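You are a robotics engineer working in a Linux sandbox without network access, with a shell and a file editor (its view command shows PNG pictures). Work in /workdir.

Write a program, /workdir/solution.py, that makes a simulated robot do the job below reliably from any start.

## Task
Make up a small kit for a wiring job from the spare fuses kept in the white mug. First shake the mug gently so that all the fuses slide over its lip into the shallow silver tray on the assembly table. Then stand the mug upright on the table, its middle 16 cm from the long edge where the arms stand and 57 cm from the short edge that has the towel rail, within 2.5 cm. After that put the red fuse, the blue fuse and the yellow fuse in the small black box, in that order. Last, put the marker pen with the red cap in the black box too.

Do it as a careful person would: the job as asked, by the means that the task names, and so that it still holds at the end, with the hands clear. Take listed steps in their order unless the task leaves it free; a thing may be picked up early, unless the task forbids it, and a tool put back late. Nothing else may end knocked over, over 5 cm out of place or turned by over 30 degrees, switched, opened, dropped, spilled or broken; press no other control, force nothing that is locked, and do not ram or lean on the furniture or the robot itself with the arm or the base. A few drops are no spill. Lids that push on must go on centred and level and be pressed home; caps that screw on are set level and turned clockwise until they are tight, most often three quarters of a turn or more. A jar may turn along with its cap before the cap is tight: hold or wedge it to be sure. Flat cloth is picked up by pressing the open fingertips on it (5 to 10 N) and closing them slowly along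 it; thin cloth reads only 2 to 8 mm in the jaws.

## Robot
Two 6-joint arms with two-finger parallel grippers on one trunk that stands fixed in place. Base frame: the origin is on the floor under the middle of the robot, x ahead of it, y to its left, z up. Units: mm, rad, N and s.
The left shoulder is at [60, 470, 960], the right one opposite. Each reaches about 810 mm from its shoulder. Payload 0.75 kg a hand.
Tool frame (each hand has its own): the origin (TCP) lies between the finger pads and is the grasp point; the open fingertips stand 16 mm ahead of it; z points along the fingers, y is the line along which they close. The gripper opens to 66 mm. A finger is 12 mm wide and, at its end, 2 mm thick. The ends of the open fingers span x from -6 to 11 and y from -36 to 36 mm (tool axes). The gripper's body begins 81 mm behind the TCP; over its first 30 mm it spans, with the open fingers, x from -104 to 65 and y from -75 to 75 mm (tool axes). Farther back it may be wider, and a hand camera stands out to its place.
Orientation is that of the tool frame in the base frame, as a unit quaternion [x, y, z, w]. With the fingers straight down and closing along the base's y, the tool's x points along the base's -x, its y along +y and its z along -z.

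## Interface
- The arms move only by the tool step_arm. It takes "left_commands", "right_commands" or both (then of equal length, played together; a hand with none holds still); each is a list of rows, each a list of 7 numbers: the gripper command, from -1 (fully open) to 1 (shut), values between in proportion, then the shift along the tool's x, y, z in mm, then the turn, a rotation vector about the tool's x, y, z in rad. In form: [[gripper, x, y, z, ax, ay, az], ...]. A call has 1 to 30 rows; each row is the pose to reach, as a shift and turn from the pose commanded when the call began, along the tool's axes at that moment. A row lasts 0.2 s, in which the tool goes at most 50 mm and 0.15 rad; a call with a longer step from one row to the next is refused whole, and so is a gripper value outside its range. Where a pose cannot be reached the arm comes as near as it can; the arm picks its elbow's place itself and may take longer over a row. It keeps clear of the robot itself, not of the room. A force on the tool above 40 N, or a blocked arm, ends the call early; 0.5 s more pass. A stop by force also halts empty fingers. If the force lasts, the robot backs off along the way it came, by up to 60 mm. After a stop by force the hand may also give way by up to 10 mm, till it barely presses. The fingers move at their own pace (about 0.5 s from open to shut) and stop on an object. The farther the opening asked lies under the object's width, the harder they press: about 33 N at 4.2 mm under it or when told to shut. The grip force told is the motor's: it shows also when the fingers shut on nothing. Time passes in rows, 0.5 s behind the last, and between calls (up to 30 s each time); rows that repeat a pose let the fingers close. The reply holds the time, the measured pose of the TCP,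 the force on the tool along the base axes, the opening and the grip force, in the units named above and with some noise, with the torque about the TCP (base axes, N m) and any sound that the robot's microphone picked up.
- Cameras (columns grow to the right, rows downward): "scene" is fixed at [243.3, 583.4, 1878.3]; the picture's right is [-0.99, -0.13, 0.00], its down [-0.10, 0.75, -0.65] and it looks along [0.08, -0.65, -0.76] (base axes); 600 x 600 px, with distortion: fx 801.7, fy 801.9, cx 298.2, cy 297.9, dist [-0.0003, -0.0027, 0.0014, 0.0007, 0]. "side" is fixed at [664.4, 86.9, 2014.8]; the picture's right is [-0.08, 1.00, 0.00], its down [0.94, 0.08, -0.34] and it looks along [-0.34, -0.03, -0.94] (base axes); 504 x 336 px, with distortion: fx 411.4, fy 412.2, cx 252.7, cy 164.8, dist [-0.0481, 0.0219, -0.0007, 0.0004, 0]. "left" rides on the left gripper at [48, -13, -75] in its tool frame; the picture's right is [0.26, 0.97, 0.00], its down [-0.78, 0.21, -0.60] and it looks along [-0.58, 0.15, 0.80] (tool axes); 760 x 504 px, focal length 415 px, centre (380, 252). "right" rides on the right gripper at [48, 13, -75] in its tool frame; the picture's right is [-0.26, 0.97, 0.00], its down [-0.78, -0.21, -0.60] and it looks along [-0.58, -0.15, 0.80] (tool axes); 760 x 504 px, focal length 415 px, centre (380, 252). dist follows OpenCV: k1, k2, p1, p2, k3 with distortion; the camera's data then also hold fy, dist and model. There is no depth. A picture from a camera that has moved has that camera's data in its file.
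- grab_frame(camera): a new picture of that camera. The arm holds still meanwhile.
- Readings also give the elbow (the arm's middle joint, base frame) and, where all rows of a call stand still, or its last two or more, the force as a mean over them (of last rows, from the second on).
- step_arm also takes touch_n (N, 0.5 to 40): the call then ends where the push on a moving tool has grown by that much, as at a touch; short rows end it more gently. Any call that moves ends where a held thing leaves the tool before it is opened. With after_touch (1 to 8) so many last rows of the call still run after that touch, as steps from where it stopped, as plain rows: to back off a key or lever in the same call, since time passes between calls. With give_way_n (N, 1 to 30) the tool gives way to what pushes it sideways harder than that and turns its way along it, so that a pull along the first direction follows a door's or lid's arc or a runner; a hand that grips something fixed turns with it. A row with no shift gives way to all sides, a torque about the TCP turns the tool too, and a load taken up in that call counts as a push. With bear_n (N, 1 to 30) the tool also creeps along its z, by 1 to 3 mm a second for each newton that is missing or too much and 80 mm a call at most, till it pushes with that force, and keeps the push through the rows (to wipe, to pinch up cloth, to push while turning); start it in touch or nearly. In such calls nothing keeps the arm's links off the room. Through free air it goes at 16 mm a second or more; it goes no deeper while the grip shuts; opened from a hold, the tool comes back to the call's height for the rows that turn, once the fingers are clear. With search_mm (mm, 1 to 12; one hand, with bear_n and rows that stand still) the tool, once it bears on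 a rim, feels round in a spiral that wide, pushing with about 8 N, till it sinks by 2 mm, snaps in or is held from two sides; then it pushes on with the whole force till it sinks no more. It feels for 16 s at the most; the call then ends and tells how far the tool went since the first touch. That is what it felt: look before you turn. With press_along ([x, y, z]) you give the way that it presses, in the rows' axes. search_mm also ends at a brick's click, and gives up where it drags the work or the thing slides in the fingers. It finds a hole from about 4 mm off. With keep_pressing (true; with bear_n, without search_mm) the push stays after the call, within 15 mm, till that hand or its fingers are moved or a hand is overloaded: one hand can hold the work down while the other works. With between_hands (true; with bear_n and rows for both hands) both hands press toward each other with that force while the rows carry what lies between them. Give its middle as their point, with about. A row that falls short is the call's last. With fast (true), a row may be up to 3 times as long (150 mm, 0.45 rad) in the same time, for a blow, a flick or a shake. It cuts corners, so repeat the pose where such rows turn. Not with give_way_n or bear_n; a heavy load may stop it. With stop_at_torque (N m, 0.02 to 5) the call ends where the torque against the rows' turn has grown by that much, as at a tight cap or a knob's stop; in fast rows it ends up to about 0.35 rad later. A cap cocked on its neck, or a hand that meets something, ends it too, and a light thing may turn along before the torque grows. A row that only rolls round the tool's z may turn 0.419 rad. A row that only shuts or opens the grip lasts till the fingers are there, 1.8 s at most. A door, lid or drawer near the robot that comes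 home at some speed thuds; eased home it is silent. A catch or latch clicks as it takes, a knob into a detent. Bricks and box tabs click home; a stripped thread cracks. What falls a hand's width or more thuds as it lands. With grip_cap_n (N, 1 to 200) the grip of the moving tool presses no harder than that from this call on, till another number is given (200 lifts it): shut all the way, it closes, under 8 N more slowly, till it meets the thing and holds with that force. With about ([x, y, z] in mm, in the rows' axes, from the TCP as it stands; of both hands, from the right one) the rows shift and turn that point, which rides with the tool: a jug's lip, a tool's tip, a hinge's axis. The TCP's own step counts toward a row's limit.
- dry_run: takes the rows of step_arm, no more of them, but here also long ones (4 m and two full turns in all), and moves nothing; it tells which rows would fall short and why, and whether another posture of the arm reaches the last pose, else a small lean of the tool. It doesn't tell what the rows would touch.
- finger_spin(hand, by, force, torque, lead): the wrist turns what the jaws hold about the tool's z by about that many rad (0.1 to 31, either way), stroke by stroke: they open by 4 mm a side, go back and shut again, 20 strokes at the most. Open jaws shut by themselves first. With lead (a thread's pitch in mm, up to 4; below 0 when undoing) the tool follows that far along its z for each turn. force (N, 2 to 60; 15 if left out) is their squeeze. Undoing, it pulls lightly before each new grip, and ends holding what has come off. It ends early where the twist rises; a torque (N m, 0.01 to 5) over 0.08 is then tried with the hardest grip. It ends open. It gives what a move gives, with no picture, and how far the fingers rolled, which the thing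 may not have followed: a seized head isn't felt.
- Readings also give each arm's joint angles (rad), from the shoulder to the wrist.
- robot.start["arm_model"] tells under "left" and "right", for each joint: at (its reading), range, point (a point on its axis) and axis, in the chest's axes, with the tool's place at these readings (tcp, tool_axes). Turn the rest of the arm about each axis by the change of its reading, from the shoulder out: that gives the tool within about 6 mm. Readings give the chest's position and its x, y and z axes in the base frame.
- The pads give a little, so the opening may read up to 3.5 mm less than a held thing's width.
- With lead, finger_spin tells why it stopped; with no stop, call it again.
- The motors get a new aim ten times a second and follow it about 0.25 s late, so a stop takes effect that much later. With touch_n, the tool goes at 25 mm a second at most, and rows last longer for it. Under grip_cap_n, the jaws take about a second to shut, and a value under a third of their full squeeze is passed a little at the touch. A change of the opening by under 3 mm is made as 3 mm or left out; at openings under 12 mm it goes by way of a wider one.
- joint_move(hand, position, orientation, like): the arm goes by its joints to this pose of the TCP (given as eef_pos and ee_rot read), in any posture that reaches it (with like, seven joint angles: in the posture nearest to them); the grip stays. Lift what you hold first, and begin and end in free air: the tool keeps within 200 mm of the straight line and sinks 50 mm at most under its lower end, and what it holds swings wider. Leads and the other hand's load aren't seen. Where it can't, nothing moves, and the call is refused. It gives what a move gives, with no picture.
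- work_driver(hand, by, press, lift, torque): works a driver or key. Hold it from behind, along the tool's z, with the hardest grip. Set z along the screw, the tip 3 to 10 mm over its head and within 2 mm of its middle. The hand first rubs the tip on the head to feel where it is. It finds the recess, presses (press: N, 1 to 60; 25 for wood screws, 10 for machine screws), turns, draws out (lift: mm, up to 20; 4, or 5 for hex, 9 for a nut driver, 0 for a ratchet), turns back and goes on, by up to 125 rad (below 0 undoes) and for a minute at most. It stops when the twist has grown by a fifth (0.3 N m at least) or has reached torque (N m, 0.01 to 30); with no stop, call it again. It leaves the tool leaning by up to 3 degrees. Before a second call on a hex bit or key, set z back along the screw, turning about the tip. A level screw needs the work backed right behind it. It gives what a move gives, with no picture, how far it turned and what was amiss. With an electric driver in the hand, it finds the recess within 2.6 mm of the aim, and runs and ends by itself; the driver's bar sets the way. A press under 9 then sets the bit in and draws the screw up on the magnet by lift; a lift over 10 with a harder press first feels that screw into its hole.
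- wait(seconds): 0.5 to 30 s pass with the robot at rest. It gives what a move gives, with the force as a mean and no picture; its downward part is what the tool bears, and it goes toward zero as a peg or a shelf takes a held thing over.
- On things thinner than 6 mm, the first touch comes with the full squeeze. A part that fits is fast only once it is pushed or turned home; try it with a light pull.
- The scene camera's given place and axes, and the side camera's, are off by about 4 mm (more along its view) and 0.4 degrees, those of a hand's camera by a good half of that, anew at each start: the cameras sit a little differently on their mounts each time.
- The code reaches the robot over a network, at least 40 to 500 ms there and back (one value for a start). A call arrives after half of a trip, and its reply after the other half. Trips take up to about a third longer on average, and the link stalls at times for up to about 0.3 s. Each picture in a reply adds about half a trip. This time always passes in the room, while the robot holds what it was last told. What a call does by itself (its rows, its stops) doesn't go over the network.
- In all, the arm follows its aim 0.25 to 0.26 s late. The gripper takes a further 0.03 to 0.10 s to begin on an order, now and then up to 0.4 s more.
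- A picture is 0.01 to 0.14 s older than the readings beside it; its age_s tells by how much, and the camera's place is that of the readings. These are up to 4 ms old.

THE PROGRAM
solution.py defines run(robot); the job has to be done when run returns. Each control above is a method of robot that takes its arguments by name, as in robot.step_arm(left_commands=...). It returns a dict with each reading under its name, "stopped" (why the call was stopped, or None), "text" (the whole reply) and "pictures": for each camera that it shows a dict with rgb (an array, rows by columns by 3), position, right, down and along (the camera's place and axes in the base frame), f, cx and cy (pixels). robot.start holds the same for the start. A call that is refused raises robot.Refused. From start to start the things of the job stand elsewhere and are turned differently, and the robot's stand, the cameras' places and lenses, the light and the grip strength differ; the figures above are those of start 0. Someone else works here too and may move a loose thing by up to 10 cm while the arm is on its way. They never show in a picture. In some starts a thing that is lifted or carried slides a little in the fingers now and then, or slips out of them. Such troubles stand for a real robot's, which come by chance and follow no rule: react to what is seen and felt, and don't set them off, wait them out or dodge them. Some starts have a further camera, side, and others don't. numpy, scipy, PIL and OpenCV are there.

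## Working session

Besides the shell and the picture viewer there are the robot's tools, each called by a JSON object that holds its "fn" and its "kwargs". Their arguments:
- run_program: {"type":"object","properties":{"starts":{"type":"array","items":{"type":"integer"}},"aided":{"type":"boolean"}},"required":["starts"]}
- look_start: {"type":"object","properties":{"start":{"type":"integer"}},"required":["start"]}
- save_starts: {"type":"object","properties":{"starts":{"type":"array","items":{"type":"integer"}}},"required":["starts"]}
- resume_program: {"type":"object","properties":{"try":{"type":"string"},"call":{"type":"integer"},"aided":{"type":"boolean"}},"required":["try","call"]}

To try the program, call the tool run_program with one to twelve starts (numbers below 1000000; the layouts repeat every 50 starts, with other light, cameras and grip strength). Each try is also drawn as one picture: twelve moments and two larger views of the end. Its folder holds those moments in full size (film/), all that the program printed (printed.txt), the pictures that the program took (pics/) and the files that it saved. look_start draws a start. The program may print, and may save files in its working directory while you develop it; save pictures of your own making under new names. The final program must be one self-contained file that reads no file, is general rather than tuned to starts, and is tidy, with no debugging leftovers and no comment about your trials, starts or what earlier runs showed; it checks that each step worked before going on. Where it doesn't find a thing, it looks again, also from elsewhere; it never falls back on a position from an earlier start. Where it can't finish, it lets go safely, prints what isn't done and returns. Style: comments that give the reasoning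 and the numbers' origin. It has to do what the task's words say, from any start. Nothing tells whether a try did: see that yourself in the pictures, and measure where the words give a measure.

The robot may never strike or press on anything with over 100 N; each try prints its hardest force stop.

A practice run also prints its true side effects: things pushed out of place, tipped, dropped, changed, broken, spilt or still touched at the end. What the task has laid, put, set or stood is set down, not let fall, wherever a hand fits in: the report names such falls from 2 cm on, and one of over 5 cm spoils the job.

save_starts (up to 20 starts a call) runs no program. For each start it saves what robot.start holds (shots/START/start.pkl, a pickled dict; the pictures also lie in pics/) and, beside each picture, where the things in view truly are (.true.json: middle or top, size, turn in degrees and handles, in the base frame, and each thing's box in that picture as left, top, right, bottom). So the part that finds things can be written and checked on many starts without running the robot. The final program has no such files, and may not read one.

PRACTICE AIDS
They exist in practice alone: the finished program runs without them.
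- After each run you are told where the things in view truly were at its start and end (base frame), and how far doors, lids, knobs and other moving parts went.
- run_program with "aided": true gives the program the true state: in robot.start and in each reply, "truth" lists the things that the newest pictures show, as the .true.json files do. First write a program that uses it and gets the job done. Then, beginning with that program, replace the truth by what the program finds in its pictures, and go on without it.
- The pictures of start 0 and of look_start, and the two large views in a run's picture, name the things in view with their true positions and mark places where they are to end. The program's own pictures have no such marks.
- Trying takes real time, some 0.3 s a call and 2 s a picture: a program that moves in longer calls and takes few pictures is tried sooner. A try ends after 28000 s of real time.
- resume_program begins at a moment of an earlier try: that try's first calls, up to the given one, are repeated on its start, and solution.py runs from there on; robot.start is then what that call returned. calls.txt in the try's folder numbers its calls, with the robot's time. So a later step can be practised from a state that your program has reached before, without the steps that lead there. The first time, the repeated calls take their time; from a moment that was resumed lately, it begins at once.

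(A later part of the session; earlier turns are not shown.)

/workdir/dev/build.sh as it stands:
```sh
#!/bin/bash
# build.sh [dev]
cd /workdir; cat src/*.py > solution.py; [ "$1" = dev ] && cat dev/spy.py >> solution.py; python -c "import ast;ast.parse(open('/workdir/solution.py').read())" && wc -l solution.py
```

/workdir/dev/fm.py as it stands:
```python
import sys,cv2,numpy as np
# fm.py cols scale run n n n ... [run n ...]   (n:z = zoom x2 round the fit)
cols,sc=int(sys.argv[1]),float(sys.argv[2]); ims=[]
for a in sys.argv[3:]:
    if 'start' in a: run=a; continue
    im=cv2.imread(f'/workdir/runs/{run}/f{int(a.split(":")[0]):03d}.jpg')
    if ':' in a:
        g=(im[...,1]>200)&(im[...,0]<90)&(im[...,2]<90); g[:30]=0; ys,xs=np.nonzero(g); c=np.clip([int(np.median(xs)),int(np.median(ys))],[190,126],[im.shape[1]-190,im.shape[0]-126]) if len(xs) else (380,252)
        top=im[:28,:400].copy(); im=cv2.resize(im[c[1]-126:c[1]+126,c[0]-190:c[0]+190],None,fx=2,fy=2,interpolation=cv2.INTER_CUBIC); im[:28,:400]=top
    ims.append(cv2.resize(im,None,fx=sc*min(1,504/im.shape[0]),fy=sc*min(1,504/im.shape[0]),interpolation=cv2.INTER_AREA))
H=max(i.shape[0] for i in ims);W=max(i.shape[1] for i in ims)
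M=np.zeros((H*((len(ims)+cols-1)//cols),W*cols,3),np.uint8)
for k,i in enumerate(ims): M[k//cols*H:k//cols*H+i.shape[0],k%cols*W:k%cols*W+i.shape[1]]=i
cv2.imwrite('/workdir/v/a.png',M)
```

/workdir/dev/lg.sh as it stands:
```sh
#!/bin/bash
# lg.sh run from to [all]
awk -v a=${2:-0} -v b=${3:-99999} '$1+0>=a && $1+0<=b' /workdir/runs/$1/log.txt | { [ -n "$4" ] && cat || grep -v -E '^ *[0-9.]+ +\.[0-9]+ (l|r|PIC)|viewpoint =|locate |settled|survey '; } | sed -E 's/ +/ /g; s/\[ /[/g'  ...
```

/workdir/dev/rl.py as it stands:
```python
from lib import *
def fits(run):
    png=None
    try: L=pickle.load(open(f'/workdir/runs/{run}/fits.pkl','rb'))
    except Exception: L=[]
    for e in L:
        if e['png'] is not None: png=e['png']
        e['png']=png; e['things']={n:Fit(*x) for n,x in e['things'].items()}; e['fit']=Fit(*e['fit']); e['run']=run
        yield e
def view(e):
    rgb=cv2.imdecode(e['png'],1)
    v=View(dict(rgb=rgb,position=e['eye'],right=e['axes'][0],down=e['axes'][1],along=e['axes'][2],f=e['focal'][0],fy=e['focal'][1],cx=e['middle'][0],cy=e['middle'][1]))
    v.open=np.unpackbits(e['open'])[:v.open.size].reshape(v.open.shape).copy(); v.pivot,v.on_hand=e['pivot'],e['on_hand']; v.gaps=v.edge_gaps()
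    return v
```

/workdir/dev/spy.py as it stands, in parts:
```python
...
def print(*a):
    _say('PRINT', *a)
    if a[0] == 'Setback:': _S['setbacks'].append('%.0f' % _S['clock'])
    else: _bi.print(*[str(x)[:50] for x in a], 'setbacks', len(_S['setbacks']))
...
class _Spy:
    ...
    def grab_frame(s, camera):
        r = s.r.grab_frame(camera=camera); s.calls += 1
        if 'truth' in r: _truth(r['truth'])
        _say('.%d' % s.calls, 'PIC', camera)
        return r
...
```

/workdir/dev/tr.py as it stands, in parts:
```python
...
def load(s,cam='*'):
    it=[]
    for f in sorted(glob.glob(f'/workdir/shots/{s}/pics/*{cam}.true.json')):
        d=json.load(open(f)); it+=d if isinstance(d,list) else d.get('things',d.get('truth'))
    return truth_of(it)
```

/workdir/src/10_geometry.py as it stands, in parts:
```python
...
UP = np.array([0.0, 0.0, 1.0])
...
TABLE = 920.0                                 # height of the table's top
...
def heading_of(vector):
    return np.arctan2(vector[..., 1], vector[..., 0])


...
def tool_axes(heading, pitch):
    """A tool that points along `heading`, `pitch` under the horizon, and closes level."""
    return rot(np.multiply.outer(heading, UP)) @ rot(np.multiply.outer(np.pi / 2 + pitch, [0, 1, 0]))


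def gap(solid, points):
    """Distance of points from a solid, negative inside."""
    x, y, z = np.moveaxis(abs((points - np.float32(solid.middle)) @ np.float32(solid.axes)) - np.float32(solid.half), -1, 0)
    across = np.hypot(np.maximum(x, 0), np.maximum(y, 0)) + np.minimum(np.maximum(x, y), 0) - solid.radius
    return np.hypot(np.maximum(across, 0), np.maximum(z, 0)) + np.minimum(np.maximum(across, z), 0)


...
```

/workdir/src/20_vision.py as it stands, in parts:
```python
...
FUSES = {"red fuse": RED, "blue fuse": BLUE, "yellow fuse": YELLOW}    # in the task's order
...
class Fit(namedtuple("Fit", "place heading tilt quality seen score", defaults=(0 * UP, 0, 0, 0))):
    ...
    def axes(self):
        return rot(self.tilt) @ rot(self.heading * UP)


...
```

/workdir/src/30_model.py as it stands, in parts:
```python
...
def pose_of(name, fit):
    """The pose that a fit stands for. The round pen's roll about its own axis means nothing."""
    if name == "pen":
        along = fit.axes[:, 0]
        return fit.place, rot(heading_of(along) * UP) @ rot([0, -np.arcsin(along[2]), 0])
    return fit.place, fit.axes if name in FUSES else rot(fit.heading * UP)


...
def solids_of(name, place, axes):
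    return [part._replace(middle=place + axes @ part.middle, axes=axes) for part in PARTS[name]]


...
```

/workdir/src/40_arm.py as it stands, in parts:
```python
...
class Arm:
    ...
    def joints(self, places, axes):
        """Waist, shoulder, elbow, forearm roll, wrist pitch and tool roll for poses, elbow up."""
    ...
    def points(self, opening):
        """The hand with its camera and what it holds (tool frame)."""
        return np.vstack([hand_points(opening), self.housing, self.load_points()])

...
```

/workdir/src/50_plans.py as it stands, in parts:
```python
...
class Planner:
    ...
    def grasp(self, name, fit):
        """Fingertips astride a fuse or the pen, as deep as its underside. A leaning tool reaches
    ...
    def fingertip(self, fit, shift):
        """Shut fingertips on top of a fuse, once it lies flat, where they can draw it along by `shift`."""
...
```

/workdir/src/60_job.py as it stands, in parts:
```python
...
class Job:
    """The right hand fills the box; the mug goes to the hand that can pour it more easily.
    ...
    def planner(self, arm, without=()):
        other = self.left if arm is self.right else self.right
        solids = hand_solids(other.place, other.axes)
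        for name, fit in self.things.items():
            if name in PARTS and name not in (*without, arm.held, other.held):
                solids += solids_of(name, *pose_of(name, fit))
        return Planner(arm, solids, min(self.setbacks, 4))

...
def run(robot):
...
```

View /workdir/runs/019_start34/film.png

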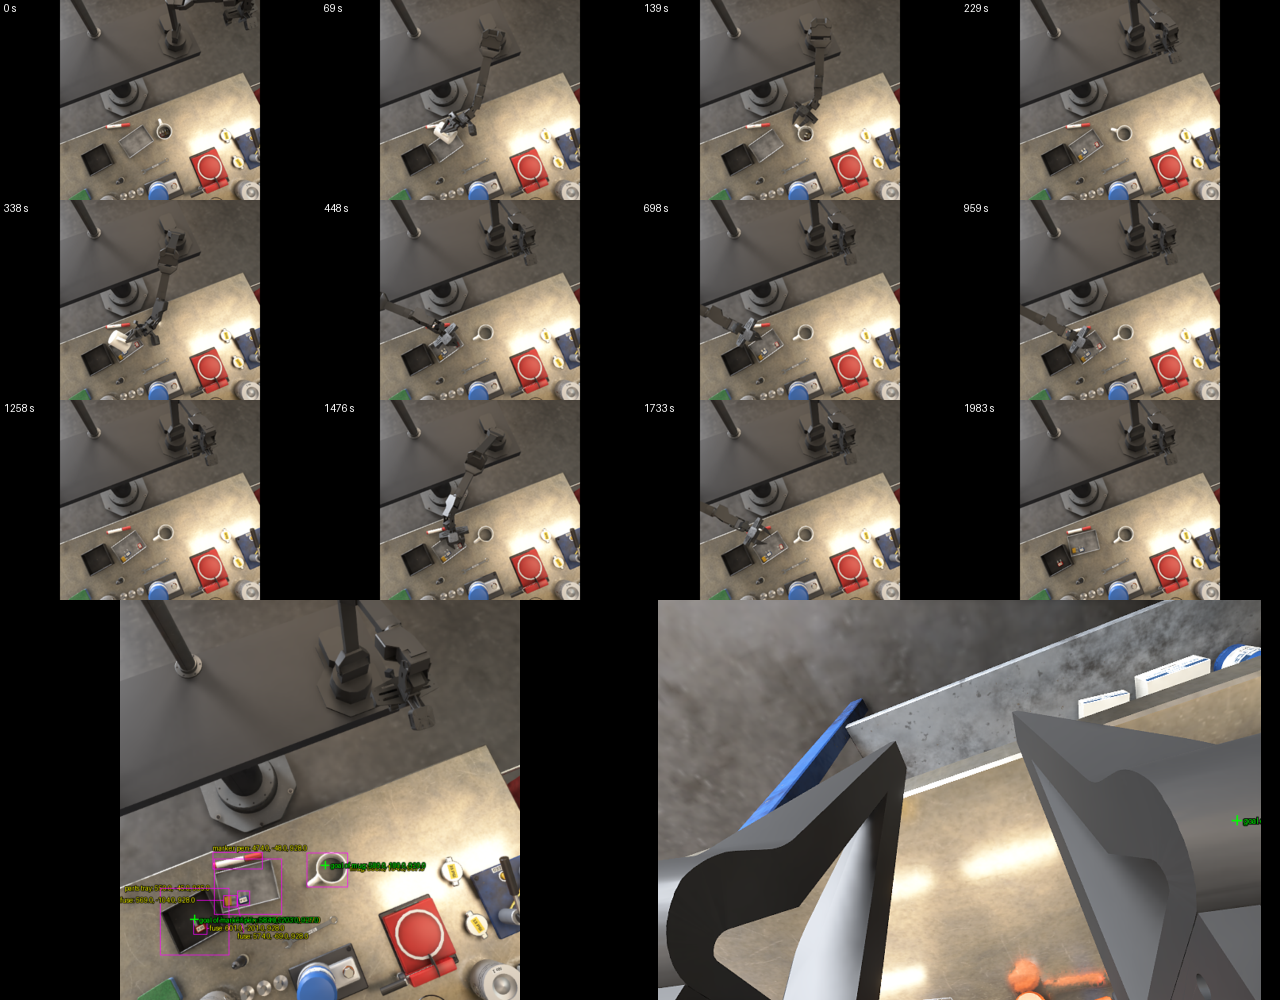

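```bash
cd /workdir && W=170 dev/lg.sh 019_start34 476 520 all; echo; W=170 dev/lg.sh 019_start34 120 300
```

```text
 477.4 .207 r 9 [487.8 -49. 1066.7] F [-8. -7. -0.] w 66.0 0.1 J [46 102 106] 
 477.4 .208 PIC right
 477.4 #58 search tray [564.4 -23.3 918.5] h 108 tilt [-0.6 -6.8] q 0.91 seen 0.82 ERR [-3.6 12.7 -1.5] yaw 4.2 ttilt 0 0.6s
 477.4 #59 find_fuse red fuse [575.6 33. 926.7] h 191 tilt [-1.9 0.9] q 0.94 seen 0.84 ERR [-7.3 15.2 -1.1] yaw 5.0 ttilt 0 2.1s
 477.4 #60 find_fuse blue fuse [599.3 -40.9 929.4] h 110 tilt [-7.8 -2.3] q 0.76 seen 0.84 ERR [0.7 15. -2.5] yaw 5.0 ttilt 17 2.1s
 477.4 #61 find_fuse yellow fuse [611.5 -71.3 934.1] h 21 tilt [1.9 -0.6] q 0.86 seen 0.84 ERR [16.4 -7.7 2.3] yaw 5.7 ttilt 17 2.2s
 477.4 fuses_in = red fuse blue fuse yellow fuse 
 477.4 TRUE fuses [([584.0, 12.0, 928.0], 6.0, 0), ([593.0, -58.0, 932.0], -75.0, 17), ([614.0, -83.0, 928.0], 15.0, 180)]
 477.4 grasp = Plan(32.0 at [562. 20.3 934.3] h -155 p 40 open 40) 
 477.4 fingertip = Plan(5.2 at [565.1 22.4 946.4] h 44 p 45 open 0) 
 477.4 grasp = Plan(53.8 at [565.5 27.7 934.3] h -183 p 40 open 48) 
 477.4 fingertip = Plan(29.8 at [571.7 32.2 946.4] h -40 p 45 open 0) 
 477.4 draw_out right red fuse Plan(5.2 at [565.1 22.4 946.4] h 44 p 45 open 0) [-5.8 -29.4 -0. ]
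 477.4 steer right red fuse Plan(5.2 at [565.1 22.4 946.4] h 44 p 45 open 44) 70 35
 489.8 .209 r 13 [518.5 -19.7 1002.4] F [2. 2. 7.] w 66.0 0.1 J [51 126 52] 
 491.7 .210 r 4 [518.3 -19.8 1001. ] F [1. 3. 6.] w 44.0 0.1 J [51 127 52] 
 493.3 .211 r 4 [527.8 -7.2 994.8] F [-14. -16. -2.] w 44.0 0.0 J [57 119 52] 
 493.3 .212 PIC right
 493.3 #62 refine red fuse [573.8 33.1 932.6] h 192 tilt [-2.2 1.2] q 0.91 seen 0.84 ERR [-9. 15.2 4.8] yaw 5.6 ttilt 0 0.7s
 497.0 .213 r 6 [553.1 13.4 982.2] F [-20. -19. -3.] w 44.0 0.0 J [71 99 58] 
 497.0 .214 PIC right
 497.0 #63 refine red fuse [577.1 31.6 932.6] h 189 tilt [-2.5 0.9] q 0.94 seen 0.84 ERR [-6. 13.7 4.8] yaw 3.2 ttilt 0 0.5s
 497.0 steer = [566.3 21.2 952.2] [] 
 500.3 .215 r 4 [553.5 13.4 982.3] F [-9. -8. 1.] w 0.0 18.5 J [71 99 58] 
 502.3 .216 r 6 [566.1 21.3 975.4] F [-20. -22. -4.] w 0.0 19.1 J [79 86 64] 
 504.1 .217 r 4 [564.9 21.6 967.9] F [4. 6. 6.] w 0.0 18.6 J [79 87 62] 
 505.6 .218 r 3 [565.6 22.1 965.9] F [2. 3. 6.] w 0.0 19.7 J [80 88 61] 
 507.2 .219 r 4 [566.5 20.4 957.9] F [3. 4. 6.] w 0.0 19.2 J [80 91 58] 
 508.8 .220 r 3 [567.9 21.2 955.4] F [-5. -6. 5.] w 0.0 19.5 J [80 91 56] 
 510.0 .221 r 2 [568. 21.2 955.3] F [-7. -8. 7.] w 0.0 19.5 J [80 91 56] 
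 511.3 .222 r 2 [568.3 21.3 955.3] F [-14. -16. 5.] w 0.0 19.0 J [80 91 56] 
 513.4 .223 r 5 [570. 21.7 956.3] F [-20. -21. -3.] w 0.0 19.4 J [81 89 58] 
 513.4 press = 11.1 | off [3.7 0.5 12.1]
 515.0 .224 r 4 [570.3 22.1 955.5] F [-2. -1. 6.] w 0.0 19.2 J [81 89 57] 
 519.0 .225 r 15 [562.4 -7.8 948. ] F [19. 21. -0.] w 0.0 19.2 J [71 109 49] 

 124.7 #18 refine mug [586.9 178. 915. ] h 206 tilt [-0.2 3. ] q 0.84 seen 0.52 ERR [-3.9 -7.5 -4.5] yaw 5.8 ttilt 0 0.8s
 128.8 #19 refine mug [586.9 177.6 917.5] h 206 tilt [-0.4 3.2] q 0.74 seen 0.34 ERR [-4. -7.8 -2. ] yaw 5.5 ttilt 0 0.5s
 128.8 steer = [521.1 148.2 974.5] [] 
 139.1 press = -0.9 | off [0.9 -1. 0.4]
 144.6 check_grip left _
 144.6 #20 refine mug [585.1 177.5 965.1] h -154 tilt [-4.3 4.5] q 0.88 seen 0.18 ERR [-6.1 -0.6 -0.4] yaw 1.0 ttilt 4 0.9s
 144.6 LOAD mug [567.1 168.2 1007.3] tilt 6.2 true(last pic) {'centre': [574.0, 170.0, 1013.0], 'tilt': 4, 'yaw': -155.0}
 144.6 swing_mug left [619.4 189. 0.4 0. 0. ] 12
 148.0 LOAD mug [567.3 164.3 1027.6] tilt 0.2 true(last pic) {'centre': [574.0, 170.0, 1013.0], 'tilt': 4, 'yaw': -155.0}
 148.0 take_mug = left 
 148.0 LOAD mug [567.3 164.3 1027.6] tilt 0.2 true(last pic) {'centre': [574.0, 170.0, 1013.0], 'tilt': 4, 'yaw': -155.0}
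 148.0 pour = [] 9.7 
 148.0 swing_mug left [545.5 -41.6 0.8 -0.2 1.5] 12
 153.5 LOAD mug [508.4 -74.7 1031.9] tilt 83.1 true(last pic) {'centre': [574.0, 170.0, 1013.0], 'tilt': 4, 'yaw': -155.0}
 153.5 #21 tray_stays True seen 0.33 drop -0.02 true mug [518.0, -72.0, 1035.0] 80 read [508.4 -74.7 1031.9] fuses []
 153.5 swing_mug left [552. -68.8 0.8 -0.2 1.7] 4
 157.7 LOAD mug [525.2 -92.9 1035.1] tilt 98.2 true(last pic) {'centre': [518.0, -72.0, 1035.0], 'tilt': 80, 'yaw': 172.0}
 157.7 #22 tray_stays True seen 0.19 drop 0.00 true mug [535.0, -89.0, 1039.0] 95 read [525.2 -92.9 1035.1] fuses []
 157.7 swing_mug left [545.5 -41.6 0.8 -0.2 1.9] 4
 162.5 LOAD mug [523. -59.8 1028. ] tilt 105.6 true(last pic) {'centre': [535.0, -89.0, 1039.0], 'tilt': 95, 'yaw': 109.0}
 162.5 #23 tray_stays True seen 0.30 drop -0.03 true mug [533.0, -55.0, 1031.0] 102 read [523. -59.8 1028. ] fuses []
 162.5 swing_mug left [552. -68.8 0.8 -0.2 2. ] 4
 166.8 LOAD mug [531.8 -84. 1040.8] tilt 114.2 true(last pic) {'centre': [533.0, -55.0, 1031.0], 'tilt': 102, 'yaw': 87.0}
 166.8 #24 tray_stays True seen 0.20 drop -0.01 true mug [542.0, -79.0, 1044.0] 110 read [531.8 -84. 1040.8] fuses [[584.0, 12.0, 929.0], [593.0, -58.0, 932.0], [614.0, -
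 166.8 swing_mug left [545.5 -41.6 0.8 -0.2 2.1] 4
 173.0 LOAD mug [537.5 -45.6 1036.6] tilt 121.8 true(last pic) {'centre': [542.0, -79.0, 1044.0], 'tilt': 110, 'yaw': 76.0}
 173.0 #25 tray_stays True seen 0.30 drop -0.01 true mug [548.0, -40.0, 1039.0] 118 read [537.5 -45.6 1036.6] fuses [[584.0, 12.0, 928.0], [593.0, -58.0, 932.0], [614.0, 
 173.0 swing_mug left [552. -68.8 0.8 -0.2 2.3] 4
 178.2 LOAD mug [552.4 -64.2 1044.6] tilt 130.0 true(last pic) {'centre': [548.0, -40.0, 1039.0], 'tilt': 118, 'yaw': 70.0}
 178.2 set_mug_down left
 178.2 swing_mug left [545.5 -41.6 0.8 -0.2 1.5] 12
 181.4 PRINT Setback: the left arm was stopped: out of reach
 181.4 recover 
 184.8 pour 
 184.8 set_mug_down left
 184.8 swing_mug left [545.5 -41.6 0.8 -0.2 1.5] 12
 189.8 LOAD mug [505.6 -77.5 1046.6] tilt 84.2 true(last pic) {'centre': [548.0, -40.0, 1039.0], 'tilt': 118, 'yaw': 70.0}
 189.8 swing_mug left [619.4 189. 0.4 0. 0. ] 12
 195.2 LOAD mug [562.2 165. 1023.3] tilt 2.0 true(last pic) {'centre': [548.0, -40.0, 1039.0], 'tilt': 118, 'yaw': 70.0}
 195.2 check_grip left _
 195.2 #26 refine mug [581. 174.2 975.2] h -153 tilt [0.2 2.8] q 0.93 seen 0.19 ERR [-3. -3.4 -5.3] yaw -0.2 ttilt 11 0.9s
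 195.2 LOAD mug [563.4 165.7 1020.5] tilt 2.8 true(last pic) {'centre': [567.0, 169.0, 1028.0], 'tilt': 11, 'yaw': -153.0}
 214.4 press = 10.5 | off [-0.5 -2. 9.9]
 222.1 mug_shift 
 225.9 #27 search mug [595.8 181.1 920. ] h 228 tilt [0. 0.] q 0.75 seen 0.84 ERR [6.4 2.8 0.5] yaw -1.2 ttilt 0 1.1s
 225.9 #28 search tray [572.7 -29.5 920. ] h 103 tilt [0. 0.] q 0.87 seen 0.67 ERR [4.7 6.5 0. ] yaw -0.7 ttilt 0 0.6s
 225.9 mug_shift = [-2.9 6.5 0. ] 
 225.9 take_mug [-2.9 6.5 0. ]
 225.9 handle = Plan(0.0 at [530.1 151.6 977. ] h -64 p 30 open 28) 
 225.9 pour = [] 9.2 
 225.9 mug_cost = 9.2 
 225.9 handle = Plan(368.0 at [531.5 148.8 977.4] h -244 p 46 open 28) 
 225.9 pour = [] 616.2 
 225.9 mug_cost = 1858.4 
 235.6 #29 search mug [592.2 187.3 918.7] h 231 tilt [1. 1.2] q 0.81 seen 0.78 ERR [2.7 9. -0.8] yaw 2.4 ttilt 0 0.8s
 235.6 handle = Plan(3.7 at [546.2 131.9 976.1] h -39 p 46 open 28) 
 235.6 steer left mug Plan(3.7 at [546.2 131.9 976.1] h -39 p 46 open 28) 80 40
 243.3 #30 refine mug [587.8 179.3 915.6] h 232 tilt [0.1 0.5] q 0.84 seen 0.54 ERR [-1.6 1. -3.9] yaw 2.8 ttilt 0 0.8s
 247.4 #31 refine mug [588.2 178.4 916.3] h 231 tilt [-0.2 0.9] q 0.86 seen 0.38 ERR [-1.3 0. -3.2] yaw 2.1 ttilt 0 0.9s
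 247.4 steer = [541.9 123.2 973.7] [] 
 258.3 press = 0.8 | off [-1.4 -1.9 1.2]
 263.9 PRINT Setback: the left arm was stopped: stopped in row 12 (left hand): the held thing left the tool; the commanded pose is now the measured one
 263.9 recover 
 267.3 pour 
 267.3 mug_shift 
 271.6 MOVED mug [577.0, 164.0, 967.0] -131.0 -> [590.0, 145.0, 967.0] -99.0 0
 271.6 #32 search mug [598.1 169.5 920. ] h 263 tilt [0. 0.] q 0.74 seen 0.84 ERR [5.1 5.7 0.5] yaw 1.9 ttilt 0 1.0s
 271.6 #33 search tray [572.6 -29.6 920. ] h 104 tilt [0. 0.] q 0.86 seen 0.67 ERR [4.6 6.4 0. ] yaw -0.5 ttilt 0 0.7s
 271.6 mug_shift = [-7.2 20.6 0. ] 
 271.6 take_mug [-7.2 20.6 0. ]
 271.6 handle = Plan(2.8 at [552.1 114. 977.4] h -39 p 46 open 28) 
 271.6 pour = [] 17.0 
 271.6 mug_cost = 20.2 
 271.6 handle = Plan(376.7 at [552.1 114. 977.4] h -39 p 46 open 28) 
 271.6 pour = [] 672.7 
 271.6 mug_cost = 2443.6 
 281.0 #34 search mug [596. 171.7 915.7] h 267 tilt [1. 0.4] q 0.78 seen 0.90 ERR [3. 8. -3.8] yaw 5.6 ttilt 0 0.9s
 281.0 handle = Plan(0.4 at [590. 100. 972.7] h -3 p 30 open 28) 
 281.0 steer left mug Plan(0.4 at [590. 100. 972.7] h -3 p 30 open 28) 80 40
 289.5 #35 refine mug [595.4 163.5 923.2] h 268 tilt [0. -1.4] q 0.86 seen 0.52 ERR [2.4 -0.3 3.7] yaw 6.8 ttilt 0 0.6s
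 292.9 #36 refine mug [594.5 162.9 924.6] h 266 tilt [-0.3 -1.3] q 0.89 seen 0.34 ERR [1.5 -0.9 5.1] yaw 5.4 ttilt 0 0.6s
 292.9 steer = [588.3 91.1 981.6] [] 
```

```bash
cd /workdir/dev && cat t_draw.py | head -30; python t_draw.py 01 2>&1 | cut -c1-150 | tail -50; cd ..; python dev/fm.py 2 0.8 019_start34 59 63; ls runs/019_start34/film
```

```text
import re,glob,sys,numpy as np
np.set_printoptions(precision=0,suppress=True)
for d in sorted(sum((glob.glob('/workdir/runs/%s*/log.txt'%p) for p in sys.argv[1:]),[])):
    L=open(d).read().split('\n'); last=None; pend=None
    for l in L:
        if 'TRUE fuses' in l:
            cur=eval(l.split('TRUE fuses')[1])
            if pend and last:
                o=min(last,key=lambda o:np.linalg.norm(np.subtract(o[0][:2],pend['at'][:2])))
                if len(cur)==len(last):
                    n=cur[last.index(o)]
                    print(d.split('/')[-2][:11].ljust(11),pend['t'],pend['arm'][0],'p',pend['p'],'shift',pend['s'],'moved',np.subtract(n[0],o[0]),'tilt',o[2],'->',n[2],'z',o[0][2]-924,pend.get('err',''),'short',pend.get('short'),pend.get('sb',''))
                    pend=None
            last=cur
        m=re.search(r'draw_out (\w+) .* at \[(.*?)\] h \S+ p (\S+) .*\[(.*?)\]',l)
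        if m: pend=dict(t=l.split()[0],arm=m[1],at=np.array(m[2].split(),float),p=m[3],s=np.array(m[4].split(),float)[:2])
        elif pend:
            m=re.search(r'refine.*ERR \[(.*?)\]',l)
            if m: pend['err']=np.array(m[1].split(),float)
            m=re.search(r'press = (\S+)',l)
            if m and 'short' not in pend: pend['short']=m[1]
            if 'Setback' in l: pend['sb']=l.split('Setback:')[1][:30]
017_start8  437.2 r p 50 shift [ 20. -23.] moved [1. 3. 0.] tilt 180 -> 180 z 4.0 [-2.  6. -2.] short 18.2 
017_start8  710.9 r p 50 shift [ 20. -23.] moved [0. 0. 0.] tilt 180 -> 180 z 4.0 [ 8. 32.  8.] short None  the blue fuse isn't where it 
017_start8  743.2 r p 50 shift [ 19. -24.] moved [0. 0. 0.] tilt 180 -> 180 z 4.0 [ 6. 27.  5.] short None  the blue fuse isn't where it 
018_start1  325.9 r p 60 shift [ -1. -30.] moved [  0. -23.   0.] tilt 180 -> 180 z 4.0 [ 1. -4. -4.] short 9.9 
018_start10 311.2 r p 55 shift [-29.  -8.] moved [-30.  -8.   0.] tilt 16 -> 18 z 9.0 [ 1.  1. -0.] short 10.4 
018_start10 520.7 r p 50 shift [ 15. -26.] moved [ 15. -18.   0.] tilt 180 -> 180 z 4.0 [ 2.  6. -3.] short 12.6 
018_start17 158.4 r p 65 shift [30.  4.] moved [  7.   2. -10.] tilt 59 -> 0 z 14.0 [ 0.  1. -5.] short 13.9  the right arm can't reach tha
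018_start17 221.3 r p 65 shift [30.  4.] moved [6. 2. 0.] tilt 0 -> 0 z 4.0 [ 4.  2. -7.] short 13.2  the right arm can't reach tha
018_start17 282.8 r p 65 shift [30.  3.] moved [4. 2. 0.] tilt 0 -> 0 z 4.0 [ 2.  1. -6.] short 12.3  the right arm can't reach tha
018_start17 621.4 r p 55 shift [ 9. 29.] moved [1. 0. 0.] tilt 90 -> 90 z 16.0 [-6. -1.  6.] short 15.6 
018_start19 132.2 r p 65 shift [ 22. -21.] moved [16. -9.  0.] tilt 180 -> 180 z 4.0 [ 1.  6. -4.] short 10.9 
018_start19 357.3 r p 70 shift [25. 16.] moved [16. 30.  0.] tilt 121 -> 126 z 14.0 [ 8.  9. -7.] short 0.6 
018_start19 405.2 r p 55 shift [27. 13.] moved [-3. 13.  1.] tilt 126 -> 116 z 14.0 [-3.  6. -8.] short 0.0 
018_start19 546.9 r p 60 shift [ 26. -14.] moved [-1.  0.  0.] tilt 90 -> 90 z 14.0 [ 2. 12.  0.] short 17.9  the fingertips didn't get dow
018_start19 594.0 r p 55 shift [ 28. -11.] moved [10. -3.  0.] tilt 90 -> 90 z 14.0 [ 6. 16. -4.] short 13.7 
018_start19 646.8 r p 60 shift [ 25. -16.] moved [0. 0. 0.] tilt 90 -> 90 z 14.0 [ 0.  9. -0.] short 23.8  the fingertips didn't get dow
018_start19 733.9 r p 40 shift [  6. -29.] moved [-5. -9.  1.] tilt 57 -> 63 z 14.0 [-5.  5. -7.] short 2.6 
018_start19 784.4 r p 50 shift [  7. -29.] moved [ 1. -8. -1.] tilt 63 -> 90 z 15.0 [-1.  7. -2.] short 0.1 
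018_start28 297.3 r p 55 shift [-24.  17.] moved [-13.  11.  -5.] tilt 161 -> 180 z 9.0 [ 4. -3.  0.] short 8.5 
018_start28 588.9 r p 65 shift [23. 19.] moved [ 0. -1.  0.] tilt 180 -> 180 z 4.0 [ -5. -12.  11.] short 2.9 
018_start34 159.1 r p 45 shift [-8. 29.] moved [ 16.   5. -10.] tilt 90 -> 0 z 14.0 [-14.  13.   8.] short -0.3 
018_start34 212.0 r p 45 shift [-16.  25.] moved [ 1. -4.  0.] tilt 0 -> 0 z 4.0 [-4. 16.  6.] short 8.4 
018_start34 271.0 r p 40 shift [-14.  26.] moved [-4.  3.  0.] tilt 0 -> 0 z 4.0 [-25.  18.   9.] short 4.4 
018_start34 332.1 r p 45 shift [-15.  26.] moved [0. 0. 0.] tilt 0 -> 0 z 4.0 [-11.  14.   6.] short 9.9 
018_start34 385.9 r p 45 shift [-15.  26.] moved [ 0. -1.  0.] tilt 0 -> 0 z 4.0 [-10.  13.   7.] short 10.1 
018_start34 443.4 r p 45 shift [-16.  26.] moved [1. 0. 0.] tilt 0 -> 0 z 4.0 [-10.  15.   7.] short 9.0 
018_start34 606.0 r p 45 shift [-16.  26.] moved [ 0. -1.  0.] tilt 0 -> 0 z 4.0 [-13.  15.   6.] short 8.8 
018_start38 226.3 r p 50 shift [-16.  26.] moved [-13.  15.   0.] tilt 90 -> 90 z 14.0 [17.  5. -2.] short 11.4 
018_start47 132.1 r p 70 shift [ 9. 29.] moved [0. 3. 0.] tilt 90 -> 90 z 16.0 [ 0. -2. 11.] short 16.1  the fingertips didn't get dow
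019_start0  344.4 r p 65 shift [ 24. -18.] moved [ 22. -11.   0.] tilt 180 -> 180 z 4.0 [-0.  0. -4.] short 8.7 
019_start1  237.8 r p 50 shift [-13. -27.] moved [-12. -25.   0.] tilt 0 -> 0 z 4.0 [-1. -1. -4.] short 7.6 
019_start14 138.6 r p 55 shift [-14.  26.] moved [-9. 31.  0.] tilt 17 -> 19 z 9.0 [1. 6. 3.] short 13.8 
019_start34 412.0 r p 30 shift [ -7. -29.] moved [0. 0. 0.] tilt 0 -> 0 z 4.0 [ 1. 18. 11.] short 8.8 
019_start34 477.4 r p 45 shift [ -6. -29.] moved [0. 0. 0.] tilt 0 -> 0 z 4.0 [-6. 14.  5.] short 11.1 
019_start34 533.7 r p 45 shift [ -6. -30.] moved [0. 0. 0.] tilt 0 -> 0 z 4.0 [-5. 14.  5.] short 11.2 
019_start34 589.7 r p 45 shift [ -6. -30.] moved [0. 0. 0.] tilt 0 -> 0 z 4.0 [-5. 14.  4.] short 10.9 
019_start34 650.9 r p 45 shift [ -5. -30.] moved [0. 0. 0.] tilt 0 -> 0 z 4.0 [-6. 12.  5.] short 10.0 
019_start34 819.3 r p 40 shift [ -5. -30.] moved [ 0. -1.  0.] tilt 0 -> 0 z 4.0 [-9. 11.  6.] short 9.6 
019_start34 887.4 l p 45 shift [-12. -28.] moved [0. 0. 0.] tilt 0 -> 0 z 4.0 [ 21.  57. -26.] short None  the red fuse isn't where it w
019_start34 916.3 r p 40 shift [ -5. -30.] moved [0. 0. 0.] tilt 0 -> 0 z 4.0 [-6. 16.  5.] short 11.2 
019_start34 987.5 l p 45 shift [ -6. -29.] moved [0. 0. 0.] tilt 0 -> 0 z 4.0 [-16.  40.  -5.] short 35.3  the fingertips didn't get dow
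019_start34 1075.0 r p 40 shift [ -5. -30.] moved [0. 1. 0.] tilt 0 -> 0 z 4.0 [-5. 15.  5.] short 11.0 
019_start34 1135.5 r p 35 shift [ -6. -30.] moved [0. 0. 0.] tilt 0 -> 0 z 4.0 [-9. 13.  8.] short 8.7 
019_start34 1258.4 l p 50 shift [ -6. -29.] moved [0. 1. 0.] tilt 0 -> 0 z 4.0 [ 3.  1. -2.] short 11.0  the left arm can't reach that
019_start34 1328.9 l p 30 shift [ -3. -30.] moved [0. 0. 0.] tilt 0 -> 0 z 4.0 [15. 26. -2.] short 33.7  the fingertips didn't get dow
019_start34 1380.8 r p 40 shift [ -4. -30.] moved [0. 0. 0.] tilt 0 -> 0 z 4.0 [-6. 14.  5.] short 11.4 
019_start34 1548.2 r p 35 shift [ -6. -30.] moved [0. 0. 0.] tilt 0 -> 0 z 4.0 [-8. 13.  7.] short 10.3 
019_start34 1718.2 r p 35 shift [ -6. -29.] moved [-4. -5.  0.] tilt 0 -> 0 z 4.0 [-8. 14.  7.] short 10.2 
019_start38 148.8 r p 50 shift [-7. 29.] moved [-3. 28.  0.] tilt 180 -> 180 z 4.0 [ 2. -5. -4.] short 11.2 
019_start38 291.8 r p 45 shift [-17. -25.] moved [0. 0. 0.] tilt 0 -> 0 z 4.0 [ 8. -3. -4.] short 12.4 
00_0s.png
01_69s.png
02_139s.png
03_229s.png
04_338s.png
05_448s.png
06_698s.png
07_959s.png
08_1258s.png
09_1476s.png
10_1733s.png
11_1983s.png
```

View /workdir/v/a.png

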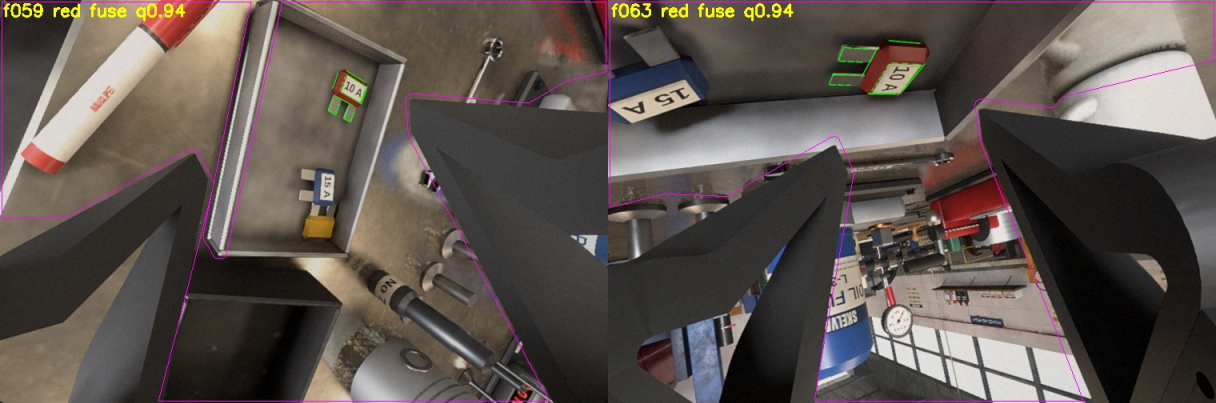

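```bash
cd /workdir/dev && export OMP_NUM_THREADS=1 OPENBLAS_NUM_THREADS=1 && cat t_plan.py | head -20; cat > t_st.py <<'E'
from rl import *
class R: pass
def job_at(run,n):
    s=int(run.split('start')[1]); r=R(); r.start=pickle.load(open(f'/workdir/shots/{s%50}/start.pkl','rb')); j=Job(r)
    e=[e for e in fits(run) if e['n']==n][0]; j.things=e['things']
    if e['name'] in FUSES: j.things[e['name']]=e['fit']
    for a in j.arms: a.place,a.axes=np.r_[300,a.shoulder[1],TABLE+240],tool_axes(0,np.pi/2); a.at=a.joints(a.place,a.axes)
    return j
def hp(a,p): return 'cost %.1f at %s h %.0f p %.0f open %.0f J %s'%(p.cost,p.place,np.degrees(heading_of(p.axes[:,1]))-90,np.degrees(np.arcsin(-p.axes[2,2])),p.opening,np.round(a.joints(p.place,p.axes)*100))
def gaps(j,a,p,dz=0):
    P=p.place-dz*UP+a.points(p.opening)@p.axes.T; pts=a.points(p.opening)
    for n in ('tray','box','mug','pen','edge'):
        g=np.min([gap(s,P) for s in solids_of(n,*pose_of(n,j.things[n]))],axis=0)
        if g.min()<12: print('    ',n,'%.1f'%g.min(),pts[g.argmin()])
if __name__=='__main__':
    j=job_at('019_start34',61); a=j.right; print(a.shoulder,a.eye); f=j.things['red fuse']
    p=j.planner(a,['red fuse']).fingertip(f,np.array([-5.8,-29.4,0])); print(hp(a,p)); gaps(j,a,p)
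    p=j.planner(a).grasp('red fuse',f); print(hp(a,p)); gaps(j,a,p)
E
python t_st.py; python - <<'E'
import cv2
a=cv2.imread('/workdir/runs/019_start34/film/05_448s.png'); b=cv2.imread('/workdir/runs/019_start34/film/06_698s.png'); print(a.shape)
import numpy as np
cv2.imwrite('/workdir/v/a.png',cv2.resize(np.hstack([a[300:520,40:300],b[300:520,40:300]]),None,fx=2.6,fy=2.6,interpolation=cv2.INTER_CUBIC))
E
```

```text
from lib import *
class R: pass
def setup(s):
    r=R(); r.start=pickle.load(open(f'/workdir/shots/{s}/start.pkl','rb')); T=load(s); c=true_corner(T)
    th={n:true_fit(T,n) for n in('mug','tray','box','pen')}; th['edge']=Fit(np.array([c[0],0,920.]),0.)
    return Arm(r,'left'),Arm(r,'right'),th
def sol(th,wo=()): return [x for n,f in th.items() if n not in wo for x in solids_of(n,*pose_of(n,f))]
def put(a,p): a.place,a.axes=p.place,p.axes; a.at=a.joints(p.place,p.axes)
def hp(p): z=p.axes[:,2]; return '%.1f h%4.0f p%3.0f'%(p.cost,np.degrees(heading_of(z)),np.degrees(np.arcsin(-z[2])))
def slant(a,p): return np.degrees(np.arccos(-(p.axes@(np.array([0,-.2,.98])@a.eye_axes))[2]))
if __name__=='__main__':
  for s in eval(sys.argv[1]):
    t0=time.time(); L,Rr,th=setup(s); o='%2d'%s
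    for a,n,d,sl in((L,'mug',260,43),(Rr,'tray',350,45),(Rr,'tray',260,10),(Rr,'box',260,0),(Rr,'pen',250,20)):
        p=Planner(a,sol(th)).viewpoint(th[n].place,d,sl*DEGREE); o+=' %s %.1f/%2.0f'%(n[0],p.cost,slant(a,p))
    p=Planner(L,sol(th,['mug'])).handle(th['mug']); o+=' | handle '+hp(p); put(L,p); L.width=10
    m=th['mug']; D=rot(np.cross(UP,-flat(m.heading))*12*DEGREE); L.take_on('mug',p.place+D@(m.place-p.place),D@m.axes)
    st,c=Planner(L,sol(th,['mug'])).pour(upright_stance(m.place,m.heading),th['tray']); o+=' | pour %.1f way %4.0f spin %3.0f rel %3.0f'%(c,*np.degrees(st[0,2:4]),np.degrees(wrap(st[0,2]-th['tray'].heading,np.pi)))
    p=Planner(Rr,sol(th)).grasp('pen',th['pen']); o+=' | pen '+hp(p); put(Rr,p); Rr.width=16; Rr.take_on('pen',*pose_of('pen',th['pen']))
    p=Planner(Rr,sol(th,['pen'])).drop('box',th['box'],th['box'].place); o+=' drop '+hp(p)
[  59.9 -470.   959.8] [ 47.8  13.  -75.5]
cost 5.2 at [565.1  22.4 946.4] h 44 p 45 open 0 J [ 77. 105.  61.   0.  70.  -0.]
     tray 11.6 [ 31.   22.7 -42. ]
cost 32.0 at [562.   20.3 934.3] h -155 p 40 open 40 J [  86.  104.   70.  -55.   65. -240.]
     tray 1.1 [-10.5 -36.7 -26. ]
     pen 3.9 [-70. -25. -88.]
     edge 1.2 [-104.  -25.  -88.]
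(400, 640, 3)
```

View /workdir/v/a.png

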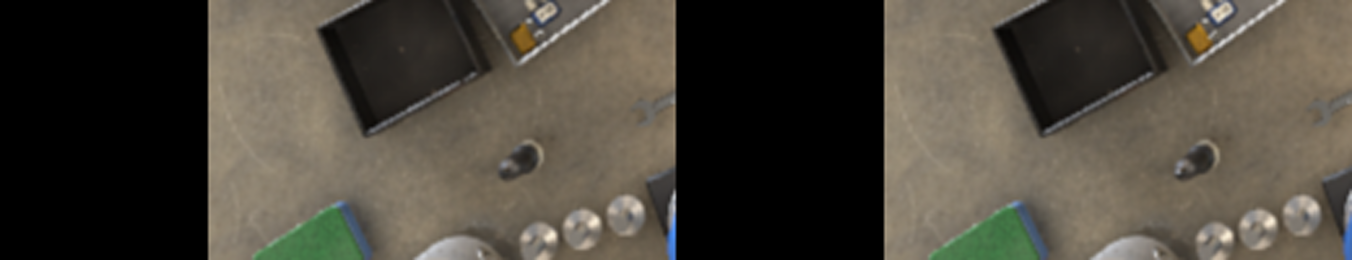

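```bash
cd /workdir && sed -n 222,228p runs/019_start34/calls.txt | cut -c1-150; cat > solution.py <<'E'
import cv2, numpy as np
def run(robot):
    for c in ("scene","right","side"):
        try:
            r=robot.grab_frame(camera=c); cv2.imwrite("x_%s.png"%c, r["pictures"][c]["rgb"][...,::-1])
        except Exception as e: print(c, e)
    print(r["right_eef_pos"], r["right_ee_rot"])
E
```

```text
222 511.3 s step_arm
223 513.4 s step_arm
224 515.0 s step_arm
225 519.0 s step_arm
226 520.3 s step_arm
227 522.4 s step_arm
228 525.1 s step_arm
```

{"fn": "resume_program", "kwargs": {"try": "019_start34", "call": 224, "aided": true}}

```text
start 34: the program crashed; ended at 517 s after 3 calls; force stops 0; side effects: fuse is still touched; picture: runs/020_start34/film.png
truly, at the start (base frame, mm): mug middle [562.0, 180.0, 967.0], turned -180.0 degrees; parts tray middle [567.0, 22.0, 935.0], turned -76.0 degrees; assembly table top [832.0, -173.0, 920.0], turned -90.0 degrees; fuse middle [582.0, 168.0, 931.0], turned -90.0 degrees; parts tray middle [581.0, -200.0, 947.0], turned -83.0 degrees; fuse middle [582.0, 193.0, 936.0], turned -90.0 degrees; fuse middle [582.0, 195.0, 943.0], turned -98.0 degrees; marker pen middle [450.0, -45.0, 929.0], turned 75.0 degrees
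truly, at the end (base frame, mm): mug middle [589.0, 167.0, 967.0], turned -83.0 degrees; parts tray middle [568.0, -36.0, 935.0], turned -76.0 degrees; assembly table top [832.0, -173.0, 920.0], turned -90.0 degrees; fuse middle [584.0, 12.0, 928.0], turned 6.0 degrees; parts tray middle [581.0, -200.0, 947.0], turned -83.0 degrees; fuse middle [593.0, -58.0, 932.0], turned -75.0 degrees; fuse middle [614.0, -83.0, 928.0], turned 15.0 degrees; marker pen middle [450.0, -45.0, 929.0], turned 75.0 degrees; spanner middle [725.0, 70.0, 923.0], turned -86.0 degrees; fuel injector middle [725.0, -120.0, 995.0], turned -90.0 degrees; tappet middle [815.0, -50.0, 947.0], turned -90.0 degrees; tappet middle [811.0, -95.0, 947.0], turned -90.0 degrees; tappet middle [807.0, -140.0, 947.0], turned -90.0 degrees; fitted oil filter middle [850.0, 40.0, 1028.0], turned -90.0 degrees; test port plug middle [850.0, 125.0, 973.0], turned -90.0 degrees; piston middle [820.0, -230.0, 972.0], turned -70.0 degrees
truly, parts that move: cap tester pump handle turns from 0 (shut) to 35 (open) degrees: -0 at the start, -0 to -0 on the way, -0 at the end; cap tester bleed button slides from 0 (shut) to 6 (open) mm: -0 at the start, -0 to -0 on the way, -0 at the end; ring filer crank turns from 0 (shut) to 360 (open) degrees: 0 at the start, 0 to 0 on the way, 0 at the end
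Traceback (most recent call last):
  File "solution.py", line 7, in run
    print(r["right_eef_pos"], r["right_ee_rot"])
          ~^^^^^^^^^^^^^^^^^
KeyError: 'right_eef_pos'
```

```bash
cd /workdir && dev/build.sh dev; python - <<'E'
import cv2,numpy as np,glob
fs=sorted(glob.glob('/workdir/runs/020_start34/x_*.png')); print(fs)
a=cv2.imread('/workdir/runs/020_start34/x_scene.png'); b=cv2.imread('/workdir/runs/020_start34/x_right.png')
a=cv2.resize(a[330:530,60:300],None,fx=3,fy=3,interpolation=cv2.INTER_CUBIC); b=cv2.resize(b,(905,600))
cv2.imwrite('/workdir/v/a.png',np.hstack([a,b]))
E
```

```text
1503 solution.py
['/workdir/runs/020_start34/x_right.png', '/workdir/runs/020_start34/x_scene.png', '/workdir/runs/020_start34/x_side.png']
```

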